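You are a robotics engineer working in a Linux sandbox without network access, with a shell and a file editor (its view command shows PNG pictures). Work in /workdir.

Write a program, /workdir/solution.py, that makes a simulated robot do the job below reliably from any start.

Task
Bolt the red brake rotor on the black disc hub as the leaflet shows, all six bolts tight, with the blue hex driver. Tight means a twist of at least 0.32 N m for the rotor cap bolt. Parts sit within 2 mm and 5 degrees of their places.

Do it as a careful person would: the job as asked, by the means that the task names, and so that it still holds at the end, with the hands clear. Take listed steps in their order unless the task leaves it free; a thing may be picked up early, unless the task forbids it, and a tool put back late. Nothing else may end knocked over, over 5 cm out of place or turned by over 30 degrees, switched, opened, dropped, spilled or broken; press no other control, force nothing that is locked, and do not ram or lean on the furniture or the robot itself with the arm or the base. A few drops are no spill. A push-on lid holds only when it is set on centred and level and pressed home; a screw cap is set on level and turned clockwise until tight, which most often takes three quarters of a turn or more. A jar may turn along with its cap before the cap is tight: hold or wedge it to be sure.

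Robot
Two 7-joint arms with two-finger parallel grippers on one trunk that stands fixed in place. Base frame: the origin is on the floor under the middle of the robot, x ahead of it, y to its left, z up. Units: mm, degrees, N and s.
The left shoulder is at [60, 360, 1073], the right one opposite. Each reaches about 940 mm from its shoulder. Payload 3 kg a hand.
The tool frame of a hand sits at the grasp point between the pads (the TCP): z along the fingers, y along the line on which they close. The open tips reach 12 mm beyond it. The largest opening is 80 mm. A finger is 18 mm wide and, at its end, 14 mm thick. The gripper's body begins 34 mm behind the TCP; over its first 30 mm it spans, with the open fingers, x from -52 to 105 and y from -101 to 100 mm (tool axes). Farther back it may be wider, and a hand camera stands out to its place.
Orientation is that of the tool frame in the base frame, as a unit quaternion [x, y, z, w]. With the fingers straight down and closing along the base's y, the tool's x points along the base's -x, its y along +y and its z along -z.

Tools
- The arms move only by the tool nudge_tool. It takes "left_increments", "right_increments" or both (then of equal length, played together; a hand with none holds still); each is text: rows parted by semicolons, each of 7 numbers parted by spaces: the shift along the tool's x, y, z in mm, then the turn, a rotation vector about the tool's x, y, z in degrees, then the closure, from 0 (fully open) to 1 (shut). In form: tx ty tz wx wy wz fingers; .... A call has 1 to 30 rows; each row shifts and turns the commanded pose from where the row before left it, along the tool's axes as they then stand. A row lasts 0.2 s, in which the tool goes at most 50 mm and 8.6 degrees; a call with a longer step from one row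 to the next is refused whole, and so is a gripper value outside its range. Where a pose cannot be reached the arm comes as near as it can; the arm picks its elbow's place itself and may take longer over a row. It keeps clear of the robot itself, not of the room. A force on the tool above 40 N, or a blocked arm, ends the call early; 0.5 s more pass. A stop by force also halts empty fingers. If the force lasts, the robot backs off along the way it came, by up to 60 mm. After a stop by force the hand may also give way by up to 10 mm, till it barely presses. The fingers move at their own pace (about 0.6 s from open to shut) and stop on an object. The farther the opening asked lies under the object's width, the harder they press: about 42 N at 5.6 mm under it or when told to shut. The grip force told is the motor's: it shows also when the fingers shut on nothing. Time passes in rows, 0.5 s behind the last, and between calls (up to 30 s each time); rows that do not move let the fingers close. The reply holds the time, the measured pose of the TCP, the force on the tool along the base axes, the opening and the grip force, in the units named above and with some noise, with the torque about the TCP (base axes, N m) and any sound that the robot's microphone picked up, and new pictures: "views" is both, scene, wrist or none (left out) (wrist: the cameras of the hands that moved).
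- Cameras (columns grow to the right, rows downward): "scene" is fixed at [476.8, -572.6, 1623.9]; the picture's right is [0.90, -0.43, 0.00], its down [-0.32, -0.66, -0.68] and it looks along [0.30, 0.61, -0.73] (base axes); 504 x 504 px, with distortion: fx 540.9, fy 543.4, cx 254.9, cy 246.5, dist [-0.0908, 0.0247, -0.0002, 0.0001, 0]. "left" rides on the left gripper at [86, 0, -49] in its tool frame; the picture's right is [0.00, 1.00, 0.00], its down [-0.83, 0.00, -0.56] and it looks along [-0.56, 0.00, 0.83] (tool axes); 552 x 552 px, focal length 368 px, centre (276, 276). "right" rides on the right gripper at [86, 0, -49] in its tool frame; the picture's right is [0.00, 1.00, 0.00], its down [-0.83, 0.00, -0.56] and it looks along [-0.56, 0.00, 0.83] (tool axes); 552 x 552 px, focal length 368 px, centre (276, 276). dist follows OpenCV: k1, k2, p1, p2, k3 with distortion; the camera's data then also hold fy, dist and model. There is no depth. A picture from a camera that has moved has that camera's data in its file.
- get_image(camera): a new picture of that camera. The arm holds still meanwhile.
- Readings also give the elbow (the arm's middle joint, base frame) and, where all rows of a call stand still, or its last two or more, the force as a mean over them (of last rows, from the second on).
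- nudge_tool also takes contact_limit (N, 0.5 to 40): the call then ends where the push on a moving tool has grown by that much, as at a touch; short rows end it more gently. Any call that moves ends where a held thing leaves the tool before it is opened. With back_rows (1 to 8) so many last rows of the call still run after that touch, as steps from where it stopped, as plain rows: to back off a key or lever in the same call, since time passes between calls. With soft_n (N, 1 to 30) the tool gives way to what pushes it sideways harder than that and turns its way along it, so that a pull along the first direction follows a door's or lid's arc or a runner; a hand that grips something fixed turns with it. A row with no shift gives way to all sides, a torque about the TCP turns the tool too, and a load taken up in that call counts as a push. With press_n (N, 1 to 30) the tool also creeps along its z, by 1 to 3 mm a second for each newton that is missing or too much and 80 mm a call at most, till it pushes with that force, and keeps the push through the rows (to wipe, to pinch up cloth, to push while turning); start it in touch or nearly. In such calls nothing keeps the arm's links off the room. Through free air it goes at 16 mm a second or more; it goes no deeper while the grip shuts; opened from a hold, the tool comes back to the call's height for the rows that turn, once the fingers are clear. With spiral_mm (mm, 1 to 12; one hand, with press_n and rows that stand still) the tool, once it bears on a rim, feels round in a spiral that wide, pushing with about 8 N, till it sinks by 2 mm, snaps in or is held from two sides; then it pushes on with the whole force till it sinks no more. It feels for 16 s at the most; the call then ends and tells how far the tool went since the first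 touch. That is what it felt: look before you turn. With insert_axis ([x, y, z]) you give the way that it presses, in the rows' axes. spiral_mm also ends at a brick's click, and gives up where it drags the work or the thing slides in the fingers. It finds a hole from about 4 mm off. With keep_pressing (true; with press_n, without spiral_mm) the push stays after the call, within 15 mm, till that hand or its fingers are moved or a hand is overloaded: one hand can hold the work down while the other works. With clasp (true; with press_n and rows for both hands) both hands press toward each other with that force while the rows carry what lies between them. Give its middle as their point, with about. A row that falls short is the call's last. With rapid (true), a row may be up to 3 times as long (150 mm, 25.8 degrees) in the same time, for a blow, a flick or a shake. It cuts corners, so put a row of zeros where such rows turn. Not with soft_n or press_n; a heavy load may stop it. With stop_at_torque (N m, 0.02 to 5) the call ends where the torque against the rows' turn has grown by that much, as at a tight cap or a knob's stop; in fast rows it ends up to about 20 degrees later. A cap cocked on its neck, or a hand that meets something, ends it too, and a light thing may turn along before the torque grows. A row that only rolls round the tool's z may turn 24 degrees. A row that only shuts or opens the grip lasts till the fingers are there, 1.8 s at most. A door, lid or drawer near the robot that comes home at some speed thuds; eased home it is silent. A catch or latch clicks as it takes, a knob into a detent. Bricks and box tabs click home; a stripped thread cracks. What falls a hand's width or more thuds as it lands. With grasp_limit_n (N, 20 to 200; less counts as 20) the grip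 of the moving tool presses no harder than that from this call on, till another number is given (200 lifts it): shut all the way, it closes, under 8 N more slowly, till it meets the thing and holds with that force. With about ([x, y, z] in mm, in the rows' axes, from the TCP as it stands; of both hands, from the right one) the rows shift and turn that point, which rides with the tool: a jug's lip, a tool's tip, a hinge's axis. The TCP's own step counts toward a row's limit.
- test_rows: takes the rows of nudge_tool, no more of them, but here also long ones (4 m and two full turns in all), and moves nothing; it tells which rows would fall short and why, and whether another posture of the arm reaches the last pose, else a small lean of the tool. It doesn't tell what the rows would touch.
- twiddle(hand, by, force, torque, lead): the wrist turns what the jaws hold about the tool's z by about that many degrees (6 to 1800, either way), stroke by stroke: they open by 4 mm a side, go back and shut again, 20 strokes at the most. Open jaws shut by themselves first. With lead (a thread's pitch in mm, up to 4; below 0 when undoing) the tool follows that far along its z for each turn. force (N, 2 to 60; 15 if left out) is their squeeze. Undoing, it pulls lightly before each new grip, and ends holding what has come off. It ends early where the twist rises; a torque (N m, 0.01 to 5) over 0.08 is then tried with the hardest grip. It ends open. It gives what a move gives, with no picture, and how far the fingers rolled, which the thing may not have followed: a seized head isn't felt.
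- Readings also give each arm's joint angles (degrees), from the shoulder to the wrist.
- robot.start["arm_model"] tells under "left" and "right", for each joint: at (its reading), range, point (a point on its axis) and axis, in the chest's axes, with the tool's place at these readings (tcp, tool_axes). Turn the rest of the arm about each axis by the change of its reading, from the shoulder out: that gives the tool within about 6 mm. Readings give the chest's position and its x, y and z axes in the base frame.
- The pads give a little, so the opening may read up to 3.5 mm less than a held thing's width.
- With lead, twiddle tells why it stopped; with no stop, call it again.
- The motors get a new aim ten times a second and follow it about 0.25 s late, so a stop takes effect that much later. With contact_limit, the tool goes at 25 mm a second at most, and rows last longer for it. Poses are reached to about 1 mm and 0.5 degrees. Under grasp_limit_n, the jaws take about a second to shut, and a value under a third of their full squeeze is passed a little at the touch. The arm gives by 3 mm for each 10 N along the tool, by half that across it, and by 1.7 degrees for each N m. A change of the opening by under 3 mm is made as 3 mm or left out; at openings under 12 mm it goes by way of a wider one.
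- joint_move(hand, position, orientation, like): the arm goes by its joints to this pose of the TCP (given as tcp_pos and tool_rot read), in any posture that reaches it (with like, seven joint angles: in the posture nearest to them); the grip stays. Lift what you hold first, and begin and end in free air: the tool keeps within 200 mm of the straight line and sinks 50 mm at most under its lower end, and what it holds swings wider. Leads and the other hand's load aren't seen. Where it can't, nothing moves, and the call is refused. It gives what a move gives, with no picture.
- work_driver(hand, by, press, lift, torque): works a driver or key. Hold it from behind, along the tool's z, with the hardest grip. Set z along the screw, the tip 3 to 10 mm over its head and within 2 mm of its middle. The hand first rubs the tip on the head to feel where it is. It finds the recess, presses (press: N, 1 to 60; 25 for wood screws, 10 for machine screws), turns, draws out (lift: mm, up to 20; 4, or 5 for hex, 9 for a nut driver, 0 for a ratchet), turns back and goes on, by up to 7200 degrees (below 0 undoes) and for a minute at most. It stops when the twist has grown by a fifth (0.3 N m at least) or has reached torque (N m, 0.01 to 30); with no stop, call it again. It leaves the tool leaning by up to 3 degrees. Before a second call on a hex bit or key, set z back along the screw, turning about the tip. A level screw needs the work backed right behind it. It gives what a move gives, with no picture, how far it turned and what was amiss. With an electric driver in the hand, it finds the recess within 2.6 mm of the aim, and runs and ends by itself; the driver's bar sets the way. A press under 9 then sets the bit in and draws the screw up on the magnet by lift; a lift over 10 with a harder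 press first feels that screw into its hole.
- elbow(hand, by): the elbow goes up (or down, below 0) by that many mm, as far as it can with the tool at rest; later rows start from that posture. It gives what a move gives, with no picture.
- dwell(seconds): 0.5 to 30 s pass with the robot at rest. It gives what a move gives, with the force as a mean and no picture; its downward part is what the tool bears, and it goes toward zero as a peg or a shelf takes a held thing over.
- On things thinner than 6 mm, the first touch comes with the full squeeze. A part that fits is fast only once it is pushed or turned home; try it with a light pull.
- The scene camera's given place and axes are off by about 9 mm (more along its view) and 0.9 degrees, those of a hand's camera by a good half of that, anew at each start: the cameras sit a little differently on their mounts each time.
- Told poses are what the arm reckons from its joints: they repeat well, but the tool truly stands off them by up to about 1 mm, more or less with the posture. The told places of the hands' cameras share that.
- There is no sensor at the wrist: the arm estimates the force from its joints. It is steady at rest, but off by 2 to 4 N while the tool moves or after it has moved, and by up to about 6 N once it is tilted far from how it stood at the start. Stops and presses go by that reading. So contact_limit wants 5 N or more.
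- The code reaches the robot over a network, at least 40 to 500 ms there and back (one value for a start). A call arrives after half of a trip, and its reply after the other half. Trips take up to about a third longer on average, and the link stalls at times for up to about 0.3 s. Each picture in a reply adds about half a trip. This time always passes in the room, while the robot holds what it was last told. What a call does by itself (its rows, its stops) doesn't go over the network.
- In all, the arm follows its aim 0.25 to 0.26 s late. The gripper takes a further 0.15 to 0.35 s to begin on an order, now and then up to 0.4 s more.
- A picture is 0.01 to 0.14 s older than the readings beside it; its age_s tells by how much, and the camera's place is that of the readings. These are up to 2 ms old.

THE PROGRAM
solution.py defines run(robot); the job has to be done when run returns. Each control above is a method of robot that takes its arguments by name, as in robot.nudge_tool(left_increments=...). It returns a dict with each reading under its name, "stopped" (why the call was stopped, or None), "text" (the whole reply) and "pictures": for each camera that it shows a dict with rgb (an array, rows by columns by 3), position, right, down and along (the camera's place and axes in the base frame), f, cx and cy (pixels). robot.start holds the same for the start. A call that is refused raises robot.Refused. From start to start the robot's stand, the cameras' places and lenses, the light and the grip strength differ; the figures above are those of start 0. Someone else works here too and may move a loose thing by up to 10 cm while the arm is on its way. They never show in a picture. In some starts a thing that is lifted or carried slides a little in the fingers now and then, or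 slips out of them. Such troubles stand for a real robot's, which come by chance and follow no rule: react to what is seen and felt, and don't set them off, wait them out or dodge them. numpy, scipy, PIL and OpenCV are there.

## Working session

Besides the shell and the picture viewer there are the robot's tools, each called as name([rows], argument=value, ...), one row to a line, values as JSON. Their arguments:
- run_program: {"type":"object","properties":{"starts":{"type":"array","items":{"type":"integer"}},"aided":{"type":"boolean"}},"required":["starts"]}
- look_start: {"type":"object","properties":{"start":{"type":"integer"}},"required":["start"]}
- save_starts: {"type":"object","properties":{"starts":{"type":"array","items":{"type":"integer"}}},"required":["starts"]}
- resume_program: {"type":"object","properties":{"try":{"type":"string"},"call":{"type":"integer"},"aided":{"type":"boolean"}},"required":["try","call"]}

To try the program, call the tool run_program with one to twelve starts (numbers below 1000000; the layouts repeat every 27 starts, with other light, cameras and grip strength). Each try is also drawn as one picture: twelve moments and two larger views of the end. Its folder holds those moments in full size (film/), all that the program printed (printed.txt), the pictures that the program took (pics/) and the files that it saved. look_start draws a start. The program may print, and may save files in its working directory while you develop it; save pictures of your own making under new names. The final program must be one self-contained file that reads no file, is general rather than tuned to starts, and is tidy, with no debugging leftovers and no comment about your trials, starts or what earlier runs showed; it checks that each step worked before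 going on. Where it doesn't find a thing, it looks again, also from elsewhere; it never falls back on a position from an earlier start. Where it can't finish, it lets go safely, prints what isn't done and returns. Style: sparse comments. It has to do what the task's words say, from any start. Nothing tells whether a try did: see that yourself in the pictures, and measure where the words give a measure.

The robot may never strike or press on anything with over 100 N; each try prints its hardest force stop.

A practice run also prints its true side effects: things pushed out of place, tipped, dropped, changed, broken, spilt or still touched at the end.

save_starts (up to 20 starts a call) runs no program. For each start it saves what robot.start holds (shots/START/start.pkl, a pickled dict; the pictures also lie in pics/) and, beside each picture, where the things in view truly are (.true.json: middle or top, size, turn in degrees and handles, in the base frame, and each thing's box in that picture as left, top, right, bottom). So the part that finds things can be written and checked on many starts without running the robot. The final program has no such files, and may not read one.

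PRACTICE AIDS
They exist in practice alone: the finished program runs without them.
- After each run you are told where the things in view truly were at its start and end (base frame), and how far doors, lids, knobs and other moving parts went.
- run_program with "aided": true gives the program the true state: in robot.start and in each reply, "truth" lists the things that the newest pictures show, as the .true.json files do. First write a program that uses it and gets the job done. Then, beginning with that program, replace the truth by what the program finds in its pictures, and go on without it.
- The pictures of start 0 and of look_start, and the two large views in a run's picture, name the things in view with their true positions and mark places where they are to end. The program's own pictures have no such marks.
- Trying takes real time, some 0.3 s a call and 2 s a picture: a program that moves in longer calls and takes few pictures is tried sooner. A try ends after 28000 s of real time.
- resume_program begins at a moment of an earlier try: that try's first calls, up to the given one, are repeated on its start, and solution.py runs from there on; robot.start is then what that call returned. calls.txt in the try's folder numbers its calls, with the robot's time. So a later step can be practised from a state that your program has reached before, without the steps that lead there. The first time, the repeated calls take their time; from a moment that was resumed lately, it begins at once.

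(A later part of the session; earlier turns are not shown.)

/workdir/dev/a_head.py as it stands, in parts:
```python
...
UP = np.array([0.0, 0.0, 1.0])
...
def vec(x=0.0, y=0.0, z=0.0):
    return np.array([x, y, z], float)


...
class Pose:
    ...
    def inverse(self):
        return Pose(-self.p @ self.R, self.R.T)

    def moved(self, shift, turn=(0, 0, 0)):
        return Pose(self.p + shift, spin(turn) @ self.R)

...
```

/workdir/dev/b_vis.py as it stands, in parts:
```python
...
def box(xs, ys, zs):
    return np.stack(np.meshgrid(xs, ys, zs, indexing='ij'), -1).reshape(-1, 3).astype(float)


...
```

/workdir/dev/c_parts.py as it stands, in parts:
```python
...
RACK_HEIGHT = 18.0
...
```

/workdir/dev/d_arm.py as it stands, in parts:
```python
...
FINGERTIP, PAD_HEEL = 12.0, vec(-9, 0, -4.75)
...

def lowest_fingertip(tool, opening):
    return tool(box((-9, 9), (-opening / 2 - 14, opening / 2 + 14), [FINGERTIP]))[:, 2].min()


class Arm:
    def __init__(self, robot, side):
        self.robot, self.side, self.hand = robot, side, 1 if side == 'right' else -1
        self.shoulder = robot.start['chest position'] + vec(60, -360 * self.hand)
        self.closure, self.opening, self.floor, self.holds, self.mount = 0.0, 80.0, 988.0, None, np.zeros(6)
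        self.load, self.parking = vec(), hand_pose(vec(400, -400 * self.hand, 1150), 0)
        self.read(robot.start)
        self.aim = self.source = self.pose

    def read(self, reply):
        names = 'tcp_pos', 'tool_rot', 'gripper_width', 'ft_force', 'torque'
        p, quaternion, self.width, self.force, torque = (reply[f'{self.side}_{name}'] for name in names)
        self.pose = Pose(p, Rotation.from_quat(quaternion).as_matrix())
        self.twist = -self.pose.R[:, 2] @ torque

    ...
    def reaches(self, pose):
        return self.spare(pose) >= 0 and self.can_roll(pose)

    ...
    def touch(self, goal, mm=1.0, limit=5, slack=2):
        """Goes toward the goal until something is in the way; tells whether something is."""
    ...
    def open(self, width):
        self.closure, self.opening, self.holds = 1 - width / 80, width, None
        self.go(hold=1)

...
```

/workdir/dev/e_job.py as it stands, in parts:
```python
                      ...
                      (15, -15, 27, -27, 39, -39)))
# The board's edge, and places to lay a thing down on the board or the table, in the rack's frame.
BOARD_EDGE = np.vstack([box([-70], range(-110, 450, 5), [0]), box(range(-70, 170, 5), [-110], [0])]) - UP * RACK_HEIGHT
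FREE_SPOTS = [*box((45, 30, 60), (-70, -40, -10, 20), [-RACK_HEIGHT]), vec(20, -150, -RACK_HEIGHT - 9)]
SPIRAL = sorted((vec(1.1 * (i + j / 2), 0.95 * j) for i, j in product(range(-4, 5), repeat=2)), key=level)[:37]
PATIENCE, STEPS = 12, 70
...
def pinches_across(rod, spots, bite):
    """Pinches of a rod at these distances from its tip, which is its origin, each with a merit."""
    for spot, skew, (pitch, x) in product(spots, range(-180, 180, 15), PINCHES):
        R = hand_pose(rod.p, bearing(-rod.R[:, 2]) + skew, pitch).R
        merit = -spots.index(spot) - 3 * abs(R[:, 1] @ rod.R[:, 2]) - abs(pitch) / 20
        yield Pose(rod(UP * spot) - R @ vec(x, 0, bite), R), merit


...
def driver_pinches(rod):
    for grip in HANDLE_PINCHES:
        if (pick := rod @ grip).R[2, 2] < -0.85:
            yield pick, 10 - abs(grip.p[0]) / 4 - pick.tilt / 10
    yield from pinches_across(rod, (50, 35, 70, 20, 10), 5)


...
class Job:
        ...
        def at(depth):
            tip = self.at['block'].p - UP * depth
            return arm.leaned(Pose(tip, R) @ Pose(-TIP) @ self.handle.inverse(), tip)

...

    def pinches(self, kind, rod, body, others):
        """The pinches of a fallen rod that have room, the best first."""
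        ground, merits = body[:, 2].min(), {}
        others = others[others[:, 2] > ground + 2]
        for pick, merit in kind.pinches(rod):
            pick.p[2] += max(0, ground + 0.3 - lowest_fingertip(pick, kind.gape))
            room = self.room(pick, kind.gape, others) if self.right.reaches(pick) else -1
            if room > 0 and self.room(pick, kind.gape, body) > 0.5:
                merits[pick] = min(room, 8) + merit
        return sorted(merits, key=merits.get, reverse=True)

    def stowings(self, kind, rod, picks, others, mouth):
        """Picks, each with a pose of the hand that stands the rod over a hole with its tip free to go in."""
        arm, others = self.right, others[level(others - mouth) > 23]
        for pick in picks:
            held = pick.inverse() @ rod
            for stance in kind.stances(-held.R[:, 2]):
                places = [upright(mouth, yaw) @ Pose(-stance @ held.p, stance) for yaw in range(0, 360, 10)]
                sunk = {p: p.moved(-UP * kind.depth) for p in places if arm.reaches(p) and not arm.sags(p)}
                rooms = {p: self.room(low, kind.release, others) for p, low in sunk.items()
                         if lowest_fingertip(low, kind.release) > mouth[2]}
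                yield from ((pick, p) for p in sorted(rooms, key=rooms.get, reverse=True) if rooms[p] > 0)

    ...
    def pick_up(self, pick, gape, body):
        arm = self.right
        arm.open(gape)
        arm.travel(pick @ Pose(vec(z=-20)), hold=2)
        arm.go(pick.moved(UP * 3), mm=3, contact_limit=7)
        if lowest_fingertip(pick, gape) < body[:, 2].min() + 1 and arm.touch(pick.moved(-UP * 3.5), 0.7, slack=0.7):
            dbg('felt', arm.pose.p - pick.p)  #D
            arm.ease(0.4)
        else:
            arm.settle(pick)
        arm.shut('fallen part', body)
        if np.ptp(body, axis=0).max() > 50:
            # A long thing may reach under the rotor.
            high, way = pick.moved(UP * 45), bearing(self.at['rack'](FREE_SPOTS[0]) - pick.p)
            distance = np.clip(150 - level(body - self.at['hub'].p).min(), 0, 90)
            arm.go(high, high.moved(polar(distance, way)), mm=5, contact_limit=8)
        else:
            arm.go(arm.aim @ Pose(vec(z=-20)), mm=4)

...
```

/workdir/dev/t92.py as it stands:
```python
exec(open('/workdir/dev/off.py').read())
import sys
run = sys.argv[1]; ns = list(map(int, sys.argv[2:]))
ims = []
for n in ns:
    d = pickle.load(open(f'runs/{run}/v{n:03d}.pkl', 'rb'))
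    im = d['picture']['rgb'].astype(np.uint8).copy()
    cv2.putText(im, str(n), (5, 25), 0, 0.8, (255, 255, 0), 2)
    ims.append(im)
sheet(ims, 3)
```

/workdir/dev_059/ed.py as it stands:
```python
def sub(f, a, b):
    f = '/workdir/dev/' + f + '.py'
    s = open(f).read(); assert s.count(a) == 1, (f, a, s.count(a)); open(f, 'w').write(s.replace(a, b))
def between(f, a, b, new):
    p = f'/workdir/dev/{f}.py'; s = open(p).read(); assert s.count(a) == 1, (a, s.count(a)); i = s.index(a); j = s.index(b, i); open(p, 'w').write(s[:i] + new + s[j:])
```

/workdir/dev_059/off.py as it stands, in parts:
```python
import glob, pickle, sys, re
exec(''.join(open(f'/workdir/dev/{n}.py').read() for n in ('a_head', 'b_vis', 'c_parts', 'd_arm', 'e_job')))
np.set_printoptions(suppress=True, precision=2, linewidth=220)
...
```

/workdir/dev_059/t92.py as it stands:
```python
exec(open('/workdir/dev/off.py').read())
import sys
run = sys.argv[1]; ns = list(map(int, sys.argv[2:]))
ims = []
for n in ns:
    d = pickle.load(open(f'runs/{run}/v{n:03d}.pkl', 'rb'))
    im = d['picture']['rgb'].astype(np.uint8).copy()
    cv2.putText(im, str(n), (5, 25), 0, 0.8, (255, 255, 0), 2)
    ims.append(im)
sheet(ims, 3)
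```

```bash
cd /workdir; cat dev/rec.sh; for s in 160 161 163 165 167; do echo "=== $s"; grep -E 'DROPPED|TROUBLE|retrieve|fallen|handle <|peck|flat|=====|shove|NOW blue|stowed' runs/062_start$s/trace.txt | grep -v '===== trouble' | cut -c1-170; done
```

```text
#!/bin/bash
# rec.sh RUN: recovery digest
for d in /workdir/runs/$1_start*; do echo "--- ${d##*start}"; grep -E "DROPPED|glint|retrieve|shove|peck|TROUBLE|NOW rotor cap|NOW blue.*[1-9][0-9] \[|fallen|== start_bolt" $d/trace.txt | awk '/DROPPED/{p=1} p' | awk '{if ($3=="peck") {n++; last=$NF; next} if (n) {print "            " n " pecks " last; n=0} if ($3=="NOW" && prev=="NOW") next; prev=$3; print}' | sed -E 's/ +/ /g; s/(\.[0-9])[0-9]+/\1/g; s/^ ?([0-9]+) [0-9.]+ /\1 /; s/glint \[[^]]*\]/glint/; s/NOW rotor cap bolt/NOW/; s/##### TROUBLE/##/' | grep -v "## the bolt is not in the fingers" | cut -c1-${2:-110}; done
=== 160
  33   57.1 handle <849.69 -219.76 922.42 y-90.09 t0.00> 0.96
  39   65.8 ===== survey
  56  105.7 ##### TROUBLE the fingers do not come free of the hub
  57  105.7         NOW blue hex driver [850.00 -220.00 871.00] -90.00 0 [809.00 933.00]
  58  105.7         NOW blue hex driver [850.00 -220.00 871.00] -90.00 0 [809.00 933.00]
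  91  162.3 handle <849.85 -219.49 921.92 y89.88 t0.00> 0.96
  97  170.6 ===== survey
 114  208.4 ===== move_hub
 154  279.7 ===== mount_rotor
 162  296.1 ===== take_driver
 163  298.9 DROPPED driver 4 8 <799.60 -172.20 1080.20 y-59.20 t4.57>
 164  300.4 ##### TROUBLE the driver is not in the fingers
 165  300.4         NOW blue hex driver [684.00 -195.00 871.00] -107.00 180 [809.00 933.00]
 166  300.4         NOW blue hex driver [684.00 -195.00 871.00] -107.00 180 [809.00 933.00]
 204  372.3 fallen <683.69 -194.15 818.13 y73.38 t0.13> 0.75
 204  372.3 ===== survey
 205  372.3 retrieve 431 False [<686.33 -193.61 903.82 y-168.44 t28.00> <784.56 -269.92 865.41 y90.00 t40.00>]
 233  436.9 fallen <779.83 -199.22 828.72 y-9.72 t80.62> 0.76
 233  436.9 ===== recover_driver
 234  436.9 retrieve 63 True [<797.24 -203.17 829.44 y166.96 t10.17> <865.40 -228.26 961.92 y150.00 t90.00>]
 245  470.4 flat [-0.3   7.16  1.28]
 248  482.3 peck [0. 0.] 28.20
 259  501.1 handle <847.20 -217.02 922.87 y-9.31 t0.00> 0.80
 259  501.1 ===== recover_driver
 267  516.8 ===== take_driver
 268  519.0 DROPPED driver 0 4 <833.60 -219.20 1081.20 y-10.32 t5.70>
 269  520.5 ##### TROUBLE the driver is not in the fingers
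 270  520.5         NOW blue hex driver [852.00 -222.00 871.00] 145.00 3 [807.00 935.00]
 271  520.5         NOW blue hex driver [852.00 -222.00 871.00] 145.00 3 [807.00 935.00]
 305  583.6 handle <852.94 -223.45 923.68 y-36.60 t0.00> 0.77
 305  583.6 ===== survey
 313  598.9 ===== take_driver
 314  602.2 DROPPED driver 6 10 <743.60 -89.80 1080.60 y10.33 t2.41>
 315  603.9 ##### TROUBLE the driver is not in the fingers
 316  603.9         NOW blue hex driver [755.00 -120.00 824.00] -124.00 83 [797.00 850.00]
 317  603.9         NOW blue hex driver [755.00 -120.00 824.00] -124.00 83 [797.00 850.00]
 355  673.6 fallen <710.58 -92.40 829.04 y55.65 t82.65> 0.71
 355  673.6 ===== survey
 356  673.6 retrieve 31 False [<784.04 -140.17 822.04 y162.90 t0.00> <798.96 -270.59 821.80 y-120.00 t0.00>]
 383  739.1 fallen <760.17 -340.91 808.35 y-33.96 t87.13> 0.70
 383  739.1 ===== recover_driver
 384  739.1 retrieve 146 True [<775.77 -351.78 814.31 y-33.96 t2.87> <829.78 -218.90 961.92 y160.00 t90.00>]
 397  774.8 flat [0.42 7.2  0.78]
 400  786.7 peck [0. 0.] 28.80
 411  805.7 handle <852.68 -219.78 921.92 y-21.57 t0.00> 0.77
 411  805.7 ===== recover_driver
 419  821.3 ===== take_driver
 420  825.0 DROPPED driver 7 11 <726.90 -65.30 1080.50 y20.98 t1.84>
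 421  826.8 ##### TROUBLE the driver is not in the fingers
 422  826.8         NOW blue hex driver [739.00 -172.00 832.00] -152.00 92 [809.00 856.00]
 423  826.8         NOW blue hex driver [739.00 -172.00 832.00] -152.00 92 [809.00 856.00]
 471  927.8 ##### TROUBLE the rotor was not found
 472  927.8         NOW blue hex driver [739.00 -172.00 832.00] -152.00 92 [809.00 856.00]
 473  927.8         NOW blue hex driver [739.00 -172.00 832.00] -152.00 92 [809.00 856.00]
=== 161
  33   54.5 handle <799.71 -170.64 922.48 y90.02 t0.00> 0.95
  39   61.9 ===== survey
  54   97.3 ===== move_hub
  94  160.7 ===== mount_rotor
 102  176.3 ===== take_driver
 103  179.3 DROPPED driver 7 11 <738.70 -90.00 1079.20 y-37.09 t0.26>
 104  180.7 ##### TROUBLE the driver is not in the fingers
 105  180.7         NOW blue hex driver [644.00 -79.00 871.00] -110.00 180 [809.00 933.00]
 106  180.7         NOW blue hex driver [644.00 -79.00 871.00] -110.00 180 [809.00 933.00]
 144  243.5 fallen <643.64 -79.57 818.50 y70.10 t0.41> 0.64
 144  243.5 ===== survey
 145  243.5 retrieve 319 False [<644.41 -76.60 904.19 y-104.67 t28.00> <735.42 -220.81 877.09 y-120.00 t40.00>]
 156  275.8 ##### TROUBLE the right arm falls short
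 196  338.8 fallen <680.59 -312.90 810.48 y59.70 t0.16> 0.70
 196  338.8 ===== survey
 197  338.8 retrieve 464 False [<682.63 -311.09 896.18 y-138.30 t28.00> <735.62 -220.51 877.39 y-120.00 t40.00>]
 208  369.5 ##### TROUBLE the right arm falls short
 209  369.5         NOW blue hex driver [609.00 -315.00 808.00] -96.00 90 [800.00 817.00]
 210  369.5         NOW blue hex driver [609.00 -315.00 808.00] -96.00 90 [800.00 817.00]
=== 163
  33   57.5 handle <700.81 -171.24 922.90 y89.93 t0.00> 0.92
  39   65.3 ===== survey
  78  131.7 ===== mount_rotor
  86  148.3 ===== take_driver
  87  151.0 DROPPED driver 4 8 <697.40 -129.50 1080.70 y-58.57 t0.32>
  88  152.6 ##### TROUBLE the driver is not in the fingers
  89  152.6         NOW blue hex driver [602.00 -173.00 834.00] -179.00 89 [808.00 860.00]
  90  152.6         NOW blue hex driver [602.00 -173.00 834.00] -179.00 89 [808.00 860.00]
 128  220.6 fallen <601.63 -121.74 834.89 y-178.58 t89.35> 0.73
 128  220.6 ===== survey
 129  220.6 retrieve 36 True [<576.16 -122.44 852.90 y-179.06 t13.24> <676.38 -190.65 962.40 y170.00 t90.00>]
 142  256.2 flat [-0.38  6.65  0.7 ]
 145  261.6 peck [0. 0.] 0.50
 148  272.9 peck [-0.55  0.95] 28.80
 159  290.9 handle <704.99 -167.93 923.72 y30.29 t0.00> 0.57
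 159  290.9 ===== recover_driver
 167  307.3 ===== take_driver
 168  309.8 DROPPED driver 3 7 <697.60 -82.90 1080.90 y32.41 t0.49>
 169  311.2 ##### TROUBLE the driver is not in the fingers
 170  311.2         NOW blue hex driver [743.00 -120.00 859.00] -13.00 104 [806.00 912.00]
 171  311.2         NOW blue hex driver [743.00 -120.00 859.00] -13.00 104 [806.00 912.00]
 209  379.7 fallen <774.66 -81.56 846.44 y166.45 t75.76> 0.73
 209  379.7 ===== survey
 210  379.7 retrieve 35 False [<708.14 -164.12 876.94 y-128.86 t0.00> <636.13 -190.38 878.39 y90.00 t0.00>]
 235  438.5 fallen <612.27 -289.33 808.92 y3.31 t86.53> 0.60
 235  438.5 ===== recover_driver
 236  438.5 retrieve 6 False [<609.75 -245.78 816.57 y-86.69 t0.00> <611.25 -300.41 815.69 y-150.00 t0.00>]
 243  455.8 ##### TROUBLE the right hand was stopped in row 1 (right hand): the force on the tool passed its limit at 40 N (the readings are from after the stop); the com
 244  455.8         NOW blue hex driver [610.00 -236.00 813.00] -177.00 94 [800.00 825.00]
 245  455.8         NOW blue hex driver [610.00 -236.00 812.00] -177.00 93 [800.00 824.00]
 283  524.0 fallen <612.52 -287.85 809.11 y2.90 t86.57> 0.65
 283  524.0 ===== survey
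 284  524.0 retrieve 6 False [<610.34 -245.15 816.65 y-87.08 t10.00> <610.58 -300.60 812.47 y-150.00 t0.00>]
 291  541.9 ##### TROUBLE the right hand was stopped in row 1 (right hand): the force on the tool passed its limit at 40 N (the readings are from after the stop); the com
 292  541.9         NOW blue hex driver [611.00 -235.00 812.00] -177.00 94 [800.00 825.00]
 293  541.9         NOW blue hex driver [611.00 -235.00 813.00] -177.00 94 [800.00 825.00]
=== 165
  33   56.0 handle <750.06 -219.03 922.09 y-90.10 t0.00> 0.96
  39   64.0 ===== survey
  78  130.0 ===== mount_rotor
  86  145.9 ===== take_driver
  87  147.9 DROPPED driver 0 4 <749.60 -218.60 1080.40 y-90.00 t0.16>
  88  149.3 ##### TROUBLE the driver is not in the fingers
  89  149.3         NOW blue hex driver [748.00 -219.00 871.00] -90.00 3 [807.00 935.00]
  90  149.3         NOW blue hex driver [748.00 -219.00 871.00] -90.00 3 [807.00 935.00]
 124  208.4 handle <745.75 -216.80 922.05 y90.04 t0.00> 0.98
 124  208.4 ===== survey
 132  221.8 ===== take_driver
 133  224.0 DROPPED driver 1 5 <744.90 -206.40 1081.00 y-81.81 t0.32>
 134  225.4 ##### TROUBLE the driver is not in the fingers
 135  225.4         NOW blue hex driver [732.00 -171.00 850.00] 110.00 92 [809.00 891.00]
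 136  225.4         NOW blue hex driver [732.00 -171.00 850.00] 110.00 92 [809.00 891.00]
 174  288.9 fallen <714.45 -121.84 847.12 y113.76 t88.14> 0.76
 174  288.9 ===== survey
 175  288.9 retrieve 56 False [<736.13 -181.70 854.19 y-70.09 t0.00> <670.15 -209.86 854.52 y90.00 t0.00>]
 202  349.9 fallen <671.12 -271.93 846.93 y122.66 t89.79> 0.75
 202  349.9 ===== recover_driver
 203  349.9 retrieve 110 True [<672.10 -271.84 871.84 y0.09 t9.87> <740.56 -242.08 961.59 y150.00 t90.00>]
 214  381.0 flat [-0.16  6.88  0.61]
 217  392.8 peck [0. 0.] 28.10
 228  410.8 handle <751.61 -216.33 922.12 y69.35 t0.00> 0.57
 228  410.8 ===== recover_driver
 236  423.5 ===== take_driver
 237  426.1 DROPPED driver 3 7 <748.10 -188.40 1081.40 y-87.57 t0.16>
 238  427.6 ##### TROUBLE the driver is not in the fingers
 239  427.6         NOW blue hex driver [750.00 -222.00 871.00] -111.00 2 [808.00 934.00]
 240  427.6         NOW blue hex driver [750.00 -222.00 871.00] -111.00 2 [808.00 934.00]
 274  485.4 handle <750.89 -223.33 921.71 y68.82 t0.00> 0.66
 274  485.4 ===== survey
 282  497.9 ===== take_driver
 283  500.9 DROPPED driver 6 10 <745.80 -165.70 1081.80 y-64.42 t0.16>
 284  502.4 ##### TROUBLE the driver is not in the fingers
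 285  502.4         NOW blue hex driver [753.00 -201.00 817.00] -90.00 90 [809.00 826.00]
 286  502.4         NOW blue hex driver [753.00 -201.00 817.00] -90.00 90 [809.00 826.00]
 324  568.9 fallen <805.90 -199.60 816.36 y90.38 t89.99> 0.81
 324  568.9 ===== survey
 325  568.9 retrieve 13 False [<701.37 -200.52 822.01 y-164.62 t10.00> <685.04 -270.02 842.46 y90.00 t0.00>]
 351  630.1 fallen <683.82 -369.18 807.63 y-1.30 t88.31> 0.71
 351  630.1 ===== recover_driver
 352  630.1 retrieve 55 True [<702.78 -369.79 813.72 y-1.30 t1.72> <730.15 -218.17 961.59 y160.00 t90.00>]
 363  662.1 flat [-0.25  6.77  0.91]
 366  673.9 peck [0. 0.] 27.90
 377  691.9 handle <749.64 -219.17 922.38 y-20.63 t0.00> 0.94
 377  691.9 ===== recover_driver
 385  707.5 ===== take_driver
 393  724.4 stowed [  0.14  -0.33 -38.79]
 395  727.2 ===== return_driver
=== 167
  33   55.8 handle <799.14 -170.30 921.69 y-90.13 t0.00> 0.93
  39   63.4 ===== survey
  56  102.2 ===== move_hub
  95  166.6 ===== mount_rotor
 103  182.3 ===== take_driver
 104  185.3 DROPPED driver 6 10 <755.90 -94.70 1080.00 y-44.92 t0.23>
 105  186.7 ##### TROUBLE the driver is not in the fingers
 106  186.7         NOW blue hex driver [786.00 -87.00 817.00] 7.00 90 [809.00 826.00]
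 107  186.7         NOW blue hex driver [786.00 -87.00 817.00] 7.00 90 [809.00 826.00]
 145  251.8 fallen <778.64 -35.21 816.46 y7.32 t89.47> 0.77
 145  251.8 ===== survey
 146  251.8 retrieve 46 False [<790.77 -116.01 823.02 y-52.68 t20.00> <709.17 -300.71 813.45 y90.00 t20.00>]
 170  305.8 handle <713.37 -366.79 807.73 y-30.88 t0.00> 0.15
 178  322.6 fallen <709.87 -382.04 807.46 y-1.04 t81.69> 0.52
 178  322.6 ===== recover_driver
 179  322.6 retrieve 412 True [<729.01 -383.26 813.66 y-1.04 t8.48> <778.98 -170.22 961.07 y160.00 t90.00>]
 188  341.6 ##### TROUBLE the fallen part is not in the fingers
 189  341.6         NOW blue hex driver [719.00 -326.00 808.00] 176.00 90 [800.00 817.00]
 190  341.6         NOW blue hex driver [719.00 -326.00 808.00] 176.00 90 [800.00 817.00]
 224  399.8 handle <684.81 -315.60 886.02 y-94.08 t0.00> 0.02
 232  415.1 fallen <717.40 -375.24 819.56 y-10.92 t60.08> 0.31
 242  440.6 fallen <714.55 -378.30 807.46 y-4.32 t84.93> 0.53
 242  440.6 ===== survey
 243  440.6 retrieve 339 True [<733.55 -380.26 813.13 y-4.32 t5.16> <779.23 -169.44 961.19 y160.00 t90.00>]
 256  474.0 flat [0.37 7.04 0.91]
 259  479.3 peck [0. 0.] -0.20
 262  484.2 peck [-0.55  0.95] 0.00
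 265  489.2 peck [-0.55 -0.95] 0.10
 268  494.4 peck [0.55 0.95] -0.10
 271  499.2 peck [ 0.55 -0.95] -0.30
 274  504.2 peck [-1.1  0. ] 0.20
 277  509.2 peck [1.1 0. ] 0.10
 280  514.2 peck [0.  1.9] 0.00
 283  525.6 peck [ 0.  -1.9] 27.90
 294  543.0 handle <798.88 -170.97 921.61 y-18.89 t0.00> 0.91
 294  543.0 ===== recover_driver
 302  557.3 ===== take_driver
 303  560.0 DROPPED driver 5 9 <717.60 -62.40 1081.00 y12.86 t0.11>
 304  561.4 ##### TROUBLE the driver is not in the fingers
 305  561.4         NOW blue hex driver [746.00 18.00 837.00] 90.00 90 [829.00 846.00]
 306  561.4         NOW blue hex driver [746.00 18.00 837.00] 90.00 90 [829.00 846.00]
 344  625.5 fallen <693.87 17.64 836.80 y-90.46 t89.81> 0.57
 344  625.5 ===== survey
 344  625.5 retrieve 0 False None
 344  625.5 ##### TROUBLE there is no room for the hand where the part has fallen
 345  625.5         NOW blue hex driver [746.00 18.00 837.00] 90.00 90 [829.00 846.00]
 346  625.5         NOW blue hex driver [746.00 18.00 837.00] 90.00 90 [829.00 846.00]
 384  719.7 fallen <693.90 17.49 836.64 y-90.51 t89.98> 0.57
 384  719.7 ===== survey
 384  719.7 retrieve 0 False None
 384  719.7 ##### TROUBLE there is no room for the hand where the part has fallen
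 385  719.7         NOW blue hex driver [746.00 18.00 837.00] 90.00 90 [829.00 846.00]
 386  719.7         NOW blue hex driver [746.00 18.00 837.00] 90.00 90 [829.00 846.00]
```

```bash
cd /workdir; awk '$1>=145 && $1<=166' runs/062_start161/trace.txt | grep -v NOW | cut -c1-200; awk '$1>=236 && $1<=243' runs/062_start163/trace.txt | cut -c1-200;  awk '$1>=284 && $1<=291' runs/062_start163/trace.txt | cut -c1-200; awk '$1>=179 && $1<=188' runs/062_start167/trace.txt | cut -c1-200; grep -h -A0 DROPPED runs/062_start16[246]/trace.txt
```

```text
 145  243.5 retrieve 319 False [<644.41 -76.60 904.19 y-104.67 t28.00> <735.42 -220.81 877.09 y-120.00 t40.00>]
 146  249.5     r go 1 <707.20 -58.70 994.30 y24.82 t0.11> e [-0.12 -0.15  0.03] f [1.20 -1.50 0.10] tw -0.10 w 30.00 g 0.30  
 147  254.2     r go 21 <642.60 -86.20 921.60 y-104.82 t28.12> e [ 0.56 -0.52 -0.25] f [1.30 0.30 0.60] tw -0.13 w 30.00 g 0.00  
 148  256.0     r go 6 <644.50 -76.90 907.20 y-104.72 t28.10> e [ 0.09 -0.3   0.01] f [1.50 0.00 0.60] tw -0.15 w 30.00 g 0.10  
 149  257.1     r go 3 <644.30 -76.90 904.00 y-104.82 t28.12> e [-0.11 -0.3  -0.19] f [2.40 -0.10 0.70] tw 0.05 w 30.00 g 0.10  
 150  258.3     r go 1 <644.30 -76.90 904.00 y-104.82 t28.12> e [-0.11 -0.3  -0.19] f [2.30 -0.10 0.70] tw 0.02 w 4.00 g 39.00  
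 151  259.0     r go 1 <644.30 -76.90 904.00 y-104.82 t28.12> e [-0.11 -0.3  -0.19] f [2.40 -0.10 0.70] tw 0.03 w 4.00 g 38.80  
 152  264.0     r go 22 <677.40 -129.60 948.00 y-104.82 t28.12> e [-0.28 -0.29 -1.19] f [1.70 1.10 -0.40] tw 0.00 w 4.00 g 39.30  
 153  269.4     r go 24 <735.70 -221.30 885.80 y-120.14 t39.89> e [ 0.28 -0.49 -1.29] f [-0.70 1.40 0.50] tw -0.36 w 4.00 g 38.70  
 154  272.7     r go 14 <735.30 -221.50 872.40 y-120.10 t39.84> e [-0.12 -0.69 -0.69] f [-0.50 -1.70 -0.90] tw -0.37 w 4.00 g 38.80  
 155  273.9     r go 1 <735.20 -221.50 872.40 y-119.86 t39.80> e [-0.22 -0.69 -0.69] f [0.60 -1.00 -1.30] tw -0.24 w 30.00 g 0.10  
 156  275.8     r go 9 <742.50 -205.50 894.70 y-119.76 t39.69> e [0. 0. 0.] f [0.70 0.90 1.40] tw -0.30 w 30.00 g 0.10  OUT OF REACH
 156  275.8 ##### TROUBLE the right arm falls short
 156  275.8 ===== trouble
 159  276.8     l go 1 <400.50 400.60 1149.90 y180.00 t0.36> e [-0.1 -0.2  0. ] f [1.00 -0.20 0.30] tw -0.08 w 67.70 g 0.10  
 160  277.5     l go 1 <400.20 399.50 1149.80 y180.00 t0.32> e [ 0.2 -0.5 -0.2] f [1.10 -0.70 0.30] tw 0.02 w 67.70 g 0.10  
 161  278.3     l go 1 <400.00 399.50 1149.90 y180.00 t0.32> e [ 0.  -0.5 -0.1] f [1.00 -1.30 0.20] tw 0.01 w 67.70 g 0.00  
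 162  279.0     r go 1 <742.60 -205.70 894.70 y-119.76 t39.69> e [ 0.1 -0.2  0. ] f [0.30 1.00 0.10] tw -0.39 w 30.00 g 0.00  
 163  283.3     r go 14 <401.00 -399.60 1149.50 y-179.89 t0.11> e [ 1.   0.4 -0.5] f [0.20 -0.70 -0.50] tw -0.03 w 30.00 g 0.00  
 164  285.2     r go 1 <399.60 -400.40 1150.00 y-179.89 t0.11> e [-0.4 -0.4  0. ] f [-0.90 -0.20 0.20] tw -0.13 w 68.00 g 0.00  
 165  288.2     r go 12 <537.30 -5.10 1194.80 y-155.63 t0.00> e [ 0.79  0.32 -0.35] f [2.60 0.40 0.70] tw -0.14 w 68.00 g 0.10  
 166  288.2     look 48 e [ 0.79  0.32 -0.35] [-0.08 -0.04 -0.1 ]
 236  438.5 retrieve 6 False [<609.75 -245.78 816.57 y-86.69 t0.00> <611.25 -300.41 815.69 y-150.00 t0.00>]
 237  444.7     r go 1 <650.20 -279.80 946.20 y7.80 t0.16> e [0.04 0.2  0.22] f [1.40 -0.60 1.00] tw -0.01 w 29.90 g 0.10  
 238  449.2     r go 19 <609.60 -245.40 836.60 y-86.60 t0.16> e [-0.15  0.38  0.03] f [1.00 0.30 0.90] tw 0.08 w 29.90 g 0.20  
 239  451.0     r go 6 <610.00 -245.40 821.70 y-86.51 t0.16> e [0.25 0.38 2.13] f [2.80 2.90 5.60] tw 0.09 w 30.10 g 0.30  
 240  452.2     r go 3 <610.00 -245.40 821.60 y-86.51 t0.16> e [0.25 0.38 5.03] f [0.10 2.50 13.10] tw 0.10 w 30.10 g 0.50  
 241  453.5     r go 3 <610.00 -245.40 821.60 y-86.51 t0.16> e [0.25 0.38 5.03] f [-1.20 2.60 17.80] tw 0.03 w 30.10 g 0.40  
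 242  454.7     r go 3 <610.00 -245.40 821.60 y-86.51 t0.16> e [0.25 0.38 5.03] f [-3.50 2.70 25.50] tw 0.08 w 30.10 g 0.10  
 243  455.8     r go 1 <610.40 -244.90 821.70 y-86.92 t0.11> e [0. 0. 0.] f [1.70 -0.60 1.40] tw 0.04 w 3.10 g 38.60 stopped in row 1 (right hand): the force on the tool passed its limit at 40 N (the 
 243  455.8 ##### TROUBLE the right hand was stopped in row 1 (right hand): the force on the tool passed its limit at 40 N (the readings are from after the stop); the commanded pose is now the measure
 243  455.8 ===== trouble
 284  524.0 retrieve 6 False [<610.34 -245.15 816.65 y-87.08 t10.00> <610.58 -300.60 812.47 y-150.00 t0.00>]
 285  530.5     r go 1 <643.80 -274.90 953.70 y8.26 t0.26> e [0.   0.16 0.11] f [-0.10 0.90 0.90] tw 0.07 w 29.90 g 0.10  
 286  535.0     r go 19 <610.00 -248.40 836.30 y-87.14 t9.81> e [-0.52  0.22 -0.05] f [1.80 0.70 1.80] tw 0.05 w 29.90 g 0.00  
 287  537.1     r go 6 <610.70 -245.10 823.10 y-87.15 t9.73> e [0. 0. 0.] f [2.20 1.30 1.70] tw 0.08 w 29.90 g 0.10 stopped in row 6 (right hand): the force on the tool changed by as much as was asked
 288  538.5     r go 4 <610.90 -245.20 823.10 y-87.07 t10.31> e [ 0.56 -0.05  6.45] f [-1.90 3.00 19.00] tw -0.02 w 30.30 g 1.40  
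 289  539.7     r go 3 <610.90 -245.20 823.10 y-87.07 t10.15> e [ 0.56 -0.05  6.45] f [-1.10 2.80 25.70] tw 0.00 w 30.30 g 1.50  
 290  541.0     r go 3 <610.90 -245.10 823.00 y-87.06 t10.23> e [0.56 0.05 6.35] f [-3.50 3.10 33.20] tw 0.00 w 30.30 g 1.60  
 291  541.9     r go 1 <611.20 -245.10 823.60 y-87.24 t9.91> e [0. 0. 0.] f [1.60 -0.70 1.10] tw -0.00 w 27.50 g 0.00 stopped in row 1 (right hand): the force on the tool passed its limit at 40 N (the
 291  541.9 ##### TROUBLE the right hand was stopped in row 1 (right hand): the force on the tool passed its limit at 40 N (the readings are from after the stop); the commanded pose is now the measure
 291  541.9 ===== trouble
 179  322.6 retrieve 412 True [<729.01 -383.26 813.66 y-1.04 t8.48> <778.98 -170.22 961.07 y160.00 t90.00>]
 180  328.9     r go 1 <751.60 -367.30 940.70 y-0.46 t0.34> e [ 0.29 -0.06  0.01] f [0.00 0.20 3.20] tw 0.14 w 30.20 g 0.10  
 181  331.3     r go 9 <728.90 -385.80 833.90 y-1.13 t8.55> e [-0.64  0.36  0.46] f [-0.30 0.80 2.00] tw -0.03 w 30.20 g 0.00  
 182  333.1     r go 6 <729.10 -382.30 817.80 y-1.13 t8.55> e [0.09 0.96 1.14] f [0.20 -0.80 4.90] tw 0.14 w 30.20 g 0.20  
 183  335.3     r go 10 <729.20 -382.50 816.40 y-1.13 t8.44> e [0. 0. 0.] f [-0.30 -0.10 3.70] tw 0.02 w 30.20 g 0.00 stopped in row 8 (right hand): the force on the tool changed by as much as was ask
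 184  336.9     r go 9 <729.10 -382.70 816.40 y-1.13 t8.44> e [0. 0. 0.] f [-0.90 -0.60 2.90] tw 0.09 w 30.20 g 0.00 stopped in row 5 (right hand): the force on the tool changed by as much as was aske
 184  336.9 felt [0.09 0.56 2.74]
 185  337.6     r go 1 <729.10 -382.70 816.40 y-1.13 t8.55> e [ 0.   0.  -0.4] f [-1.00 -0.80 2.90] tw 0.09 w 30.40 g 0.10  
 186  338.8     r go 1 <729.10 -382.70 816.90 y-1.14 t8.41> e [0.  0.  0.1] f [-1.60 0.00 3.20] tw 0.07 w 19.40 g 36.20  
 187  339.6     r go 1 <729.10 -382.70 816.90 y-1.14 t8.41> e [0.  0.  0.1] f [-2.40 -0.20 3.90] tw 0.05 w 19.40 g 35.60  
 188  341.6     r go 9 <728.80 -383.90 851.70 y-1.15 t8.71> e [0. 0. 0.] f [0.00 0.50 -1.40] tw -0.06 w 0.00 g 25.20 stopped in row 8 (right hand): the held thing left the tool; the commanded pose is 
 188  341.6 ##### TROUBLE the fallen part is not in the fingers
 188  341.6 ===== trouble
 104  239.8 DROPPED driver 7 11 <735.00 -39.80 1080.20 y-35.90 t1.63>
--
 104  178.0 DROPPED driver 9 13 <720.00 -66.60 1080.60 y-19.45 t0.36>
--
 105  180.0 DROPPED driver 7 11 <776.90 -137.60 1081.00 y-36.77 t3.13>
```

```bash
cd /workdir; grep -E ' look ' runs/062_start163/trace.txt | awk '$1>=226 && $1<=236' | cut -c1-40; python3 dev/t92.py 062_start163 $(grep -E ' look ' runs/062_start163/trace.txt | awk '$1>=226 && $1<=236 {print $4}' | tail -3) $(grep -E ' look ' runs/062_start167/trace.txt | awk '$1>=171 && $1<=178 {print $4}' | head -0)
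```

```text
 227  422.6     look 70 e [-1.28  1.1   
 229  426.1     look 71 e [ 0.58 -0.49 -
 231  430.2     look 72 e [ 0.12 -0.18 -
 233  434.2     look 73 e [0.01 0.47 0.2
 235  438.5     look 74 e [0.07 0.4  0.4
```

View /workdir/v/a.png

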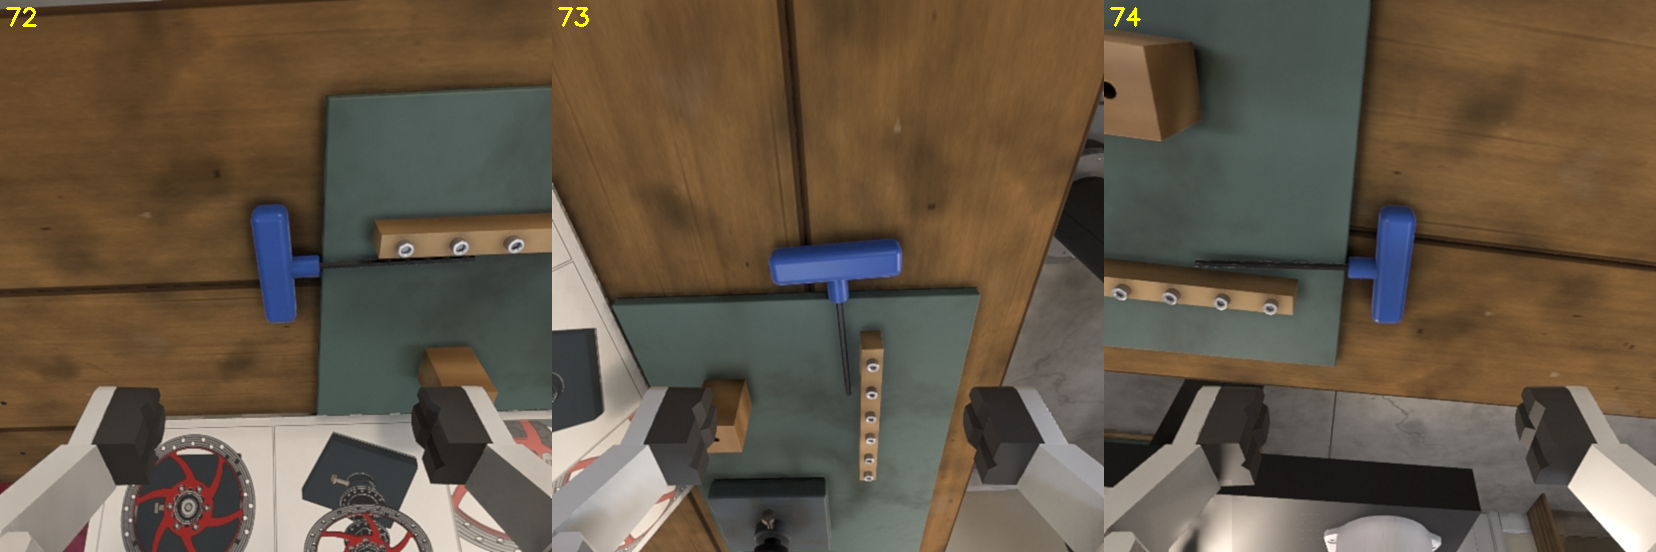

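```bash
cd /workdir; cat > /tmp/e6.py <<'EOF'
exec(open('/workdir/dev/ed.py').read())
between('d_arm', "def lowest_fingertip(", "class Arm:", '''def fingertips(tool, opening):
    return tool(box((-9, 9), np.outer((1, -1), (opening / 2, opening / 2 + 14)).ravel(), [FINGERTIP]))


def lowest_fingertip(tool, opening):
    return fingertips(tool, opening)[:, 2].min()


''')
between('e_job', "    def pinches(self, kind, rod, body, others):", "    def stowings(", '''    def height_of(self, tool, opening, body):
        """How high the fingertips are above the board or the table, or above what else the body lies on."""
        tips = fingertips(tool, opening)
        x, y, _ = self.at['rack'].inverse()(tips).T
        off_board = (x < BOARD_CORNER[0] - 2) | (y < BOARD_CORNER[1] - 2)
        return np.min(tips[:, 2] - np.maximum(body[:, 2].min(), self.board - BOARD_HEIGHT * off_board))

    def pinches(self, kind, rod, body, others):
        """The pinches of a fallen rod that have room, the best first."""
        others, merits = others[others[:, 2] > body[:, 2].min() + 2], {}
        for pick, merit in kind.pinches(rod):
            lift = max(0, 0.3 - self.height_of(pick, kind.gape, body))
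            pick.p[2] += lift
            room = self.room(pick, kind.gape, others) if lift < 3.5 and self.right.reaches(pick) else -1
            if room > 0 and self.room(pick, kind.gape, body) > 0.5:
                merits[pick] = min(room, 8) + merit
        return sorted(merits, key=merits.get, reverse=True)

''')
sub('e_job', '''    yield from pinches_across(rod, (50, 35, 70, 20, 10), 5)
''', '''    for bite in (5, 9):
        yield from pinches_across(rod, (50, 35, 70, 20, 10), bite)
''')
between('e_job', "# The board's edge, and places", "SPIRAL = ", '''# The board's near right corner and its edges, and places to lay a thing down, in the rack's frame.
BOARD_CORNER, BOARD_HEIGHT = vec(-70, -110, -RACK_HEIGHT), 9.0
BOARD_EDGE = BOARD_CORNER + np.vstack([box([0], range(0, 560, 5), [0]), box(range(0, 240, 5), [0], [0])])
FREE_SPOTS = [*box((45, 30, 60), (-70, -40, -10, 20), [-RACK_HEIGHT]), vec(20, -150, -RACK_HEIGHT - BOARD_HEIGHT)]
''')
sub('e_job', '''        if lowest_fingertip(pick, gape) < body[:, 2].min() + 1 and arm.touch(pick.moved(-UP * 3.5), 0.7, slack=0.7):
''', '''        feels_ground = self.height_of(pick, gape, body) < 1
        if arm.touch(pick.moved(-UP * 3.5 * feels_ground), 0.7, slack=0.7 if feels_ground else 1.5):
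''')
EOF
python3 /tmp/e6.py; sed -n '/def shoving/,/def pick_up/p' dev/e_job.py | grep -n lowest; timeout 500 python3 dev/t102.py 60 | tail -1; cat dev/t84.py
```

```text
8:            start.p[2] += ground + 1.2 - lowest_fingertip(start, opening)
Counter({'STOW': 32, 'NONE': 21, 'LAY True': 7})
exec(open('/workdir/dev/off.py').read())
import time
def cases():
    for f in sorted(glob.glob('runs/05[0-9]_start*/trace.txt')):
        dropped = False
        for l in open(f):
            dropped |= 'TROUBLE the bolt is not in' in l
            m = re.search(r'^ *(\d+) .* score (\S+) \[(.*)\] \[(.*)\]', l) if ' glint ' in l and dropped else None
            if m and float(m[2]) > 8.1:
                dropped = False
                st = [s for s in sorted(glob.glob(f[:-9] + 'state_*')) if int(s.split('state_')[1][:4]) < int(m[1])]
                if st: yield f[5:17], st[-1], np.array(m[3].split(), float), unit(np.array(m[4].split(), float))
def category(job, bolt):
    rack, p = job.at['rack'], bolt(vec(z=-6.5))
    others = np.vstack([job.obstacles(), rack(BOARD_EDGE)])
    rod, body = bolt @ Pose(-UP * BOLT_LENGTH), bolt(SHAPES['bolt'])
    picks = job.pinches(FALLEN_BOLT, rod, body, others)
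    r = 'STOW' if next(job.stowings(FALLEN_BOLT, rod, picks, others, rack(SLOTS[-1])), None) else 'LAY' if next(job.layings(FALLEN_BOLT, rod, body, picks, others), None) else None
    if not r:
        low = others[abs(others[:, 2] - p[2] - 8) < 11]
        def is_free(push):
            x, y, _ = rack.inverse()(p + push)
            return x > -55 and abs(y + 110) > 15 and cdist(np.linspace(p, p + push)[:, :2], low[:, :2]).min(initial=9) > 3
        r = 'SHOVE' if any(job.shoving(body, push, others) for push in filter(is_free, (polar(25, way) for way in range(0, 360, 30)))) else 'NONE'
    return r, len(picks)
if __name__ == '__main__' and sys.argv[0].endswith('t84.py'):
  for name, st, p, axis in list(cases())[int(sys.argv[1])::2]:
    job = job_of(st); job.layings_made = 0; rack, hub = job.at['rack'], job.at['hub']
    if min(np.linalg.norm(p - rack(sl) + UP * 1.5) for sl in SLOTS) < 3: continue
    bolt = Pose(p, rot('z', bearing(axis)) @ rot('y', np.degrees(np.arccos(axis[2])))) @ Pose(UP * 6.5)
    t = time.time()
    print(name, rack.inverse()(p).round(), (p - hub.p).round(), 'r %.0f' % level(p - hub.p), axis[2].round(1), *category(job, bolt), '%.0f s' % (time.time() - t), flush=True)
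```

```bash
cd /workdir; sed -i "s#exec(''.join(open(f'/workdir/dev/{n}.py')#import os\nexec(''.join(open(f'/workdir/{os.environ.get(\"DEV\", \"dev\")}/{n}.py')#" dev/off.py; head -4 dev/off.py; (for i in 0 1; do timeout 280 python3 dev/t84.py $i; done > /tmp/new.txt 2>&1) & (for i in 0 1; do DEV=dev_059 timeout 280 python3 dev/t84.py $i; done > /tmp/old.txt 2>&1); wait; paste <(cut -c1-75 /tmp/old.txt) <(awk '{print $(NF-3), $(NF-2), $(NF-1)}' /tmp/new.txt) | column -t -s$'\t'
```

```text
import glob, pickle, sys, re
import os
exec(''.join(open(f'/workdir/{os.environ.get("DEV", "dev")}/{n}.py').read() for n in ('a_head', 'b_vis', 'c_parts', 'd_arm', 'e_job')))
np.set_printoptions(suppress=True, precision=2, linewidth=220)bash: column: command not found
```

```bash
cd /workdir; paste <(cut -c1-85 /tmp/old.txt) <(awk '{print "|", $(NF-3), $(NF-2), $(NF-1)}' /tmp/new.txt)
```

```text
052_start186 [  15. -158.  -21.] [  46. -359. -124.] r 362 -1.0 LAY 241 11 s	| LAY 223 11
052_start188 [-14.  74. -12.] [  13. -129. -115.] r 129 1.0 SHOVE 0 1 s	| SHOVE 0 1
052_start190 [ -0. -70.   6.] [ -95. -240.  -98.] r 258 -1.0 LAY 143 2 s	| LAY 143 2
052_start192 [  1. -73.   3.] [ -94. -243. -101.] r 261 0.3 STOW 64 0 s	| STOW 64 1
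052_start195 [ -7. -30.   6.] [  27. -228.  -98.] r 230 1.0 STOW 66 0 s	| STOW 66 0
052_start196 [ 47.  41. -11.] [ -49. -129. -114.] r 138 1.0 STOW 8 0 s	| STOW 8 0
052_start197 [ 37. -21. -14.] [ -21. -211. -117.] r 212 0.3 LAY 8 1 s	| LAY 8 1
053_start186 [-44. 107. -14.] [ -12.  -93. -117.] r 94 0.4 SHOVE 0 0 s	| SHOVE 0 0
053_start189 [-26. -76. -15.] [   7. -276. -118.] r 276 0.3 LAY 57 1 s	| LAY 59 1
053_start189 [  0. -77.   3.] [  34. -277. -100.] r 279 0.4 STOW 20 0 s	| STOW 20 0
053_start190 [ 77. 108. 110.] [-19. -62.   7.] r 64 1.0 STOW 362 0 s	| STOW 362 0
053_start191 [ 30.  59. -11.] [ -29. -130. -115.] r 133 1.0 STOW 8 0 s	| STOW 8 0
053_start191 [  0. -67.   3.] [ -59. -256. -100.] r 263 0.6 STOW 42 1 s	| STOW 42 1
053_start192 [ 14. -34. -11.] [ -81. -204. -115.] r 220 1.0 STOW 3 0 s	| STOW 3 0
053_start193 [-30. -36. -14.] [  -0. -245. -118.] r 245 0.4 LAY 1 1 s	| LAY 1 1
053_start193 [-14. 101. -11.] [  15. -107. -114.] r 108 1.0 STOW 7 0 s	| STOW 7 0
053_start194 [-17. -76. -13.] [  14. -279. -118.] r 279 0.3 LAY 12 1 s	| LAY 12 1
053_start195 [-14.  24.  -5.] [  21. -175. -108.] r 176 -1.0 SHOVE 0 0 s	| SHOVE 0 1
053_start197 [ 44. 116. 111.] [-15. -74.   8.] r 75 1.0 STOW 358 0 s	| STOW 358 0
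053_start197 [ 17.  34. -14.] [ -42. -156. -118.] r 162 0.4 SHOVE 0 4 s	| SHOVE 0 4
056_start204 [ -4.  89. -14.] [  31. -113. -117.] r 117 0.3 LAY 1 1 s	| LAY 2 1
052_start187 [-19.  70. -11.] [  14. -132. -115.] r 132 1.0 SHOVE 0 1 s	| SHOVE 0 1
052_start189 [  -5. -126.  -24.] [  29. -327. -127.] r 328 0.3 STOW 42 0 s	| STOW 35 0
052_start192 [ 25. -41. -14.] [ -70. -211. -118.] r 222 0.3 LAY 2 1 s	| LAY 2 1
052_start193 [ -5. -31.   6.] [  22. -237.  -97.] r 238 1.0 STOW 68 0 s	| STOW 68 0
052_start194 [-15.  50. -11.] [  16. -150. -115.] r 151 1.0 NONE 0 9 s	| NONE 0 9
052_start195 [  0. -58.   6.] [  33. -256.  -97.] r 259 1.0 STOW 98 0 s	| STOW 98 0
052_start196 [ 50.  64. -14.] [ -46. -106. -117.] r 116 0.3 LAY 1 1 s	| LAY 1 1
052_start197 [ 10. -14. -14.] [ -48. -204. -118.] r 210 0.3 SHOVE 0 4 s	| SHOVE 0 5
053_start188 [-17. 130. -14.] [  12.  -73. -117.] r 74 0.4 NONE 0 9 s	| NONE 0 10
053_start189 [-57.  25. -15.] [ -23. -175. -118.] r 176 0.2 LAY 39 1 s	| LAY 40 1
053_start190 [ 22.  69. -14.] [ -74. -101. -117.] r 125 0.3 SHOVE 0 4 s	| SHOVE 0 4
053_start190 [ -0. -68.   4.] [ -95. -238.  -99.] r 256 0.8 LAY 62 1 s	| LAY 62 1
053_start191 [ 19.  22. -11.] [ -40. -168. -115.] r 173 1.0 STOW 2 0 s	| STOW 2 0
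053_start192 [ 52.  55. -11.] [ -42. -116. -115.] r 123 1.0 STOW 3 0 s	| STOW 3 0
053_start192 [ 28.  66. -14.] [ -67. -104. -117.] r 124 0.4 SHOVE 0 2 s	| SHOVE 0 3
053_start193 [-13. -26. -15.] [  16. -234. -118.] r 235 0.4 LAY 2 0 s	| LAY 2 0
053_start194 [ -3. -58.   7.] [  29. -261.  -98.] r 263 1.0 STOW 138 0 s	| STOW 138 0
053_start194 [-22. 109. -13.] [   9.  -96. -115.] r 96 1.0 SHOVE 0 0 s	| SHOVE 0 0
053_start195 [ 12. -56. -12.] [  47. -255. -115.] r 259 -1.0 LAY 2 1 s	| LAY 2 1
053_start196 [ 94.  89. -15.] [  -2.  -81. -118.] r 81 0.4 NONE 0 12 s	| NONE 0 13
056_start202 [-42.  34. -15.] [-100. -152. -118.] r 182 0.3 LAY 15 1 s	| LAY 17 1
059_start219 [ 28.  68. -11.] [ -67. -101. -114.] r 122 1.0 STOW 12 0 s	| STOW 12 0
```

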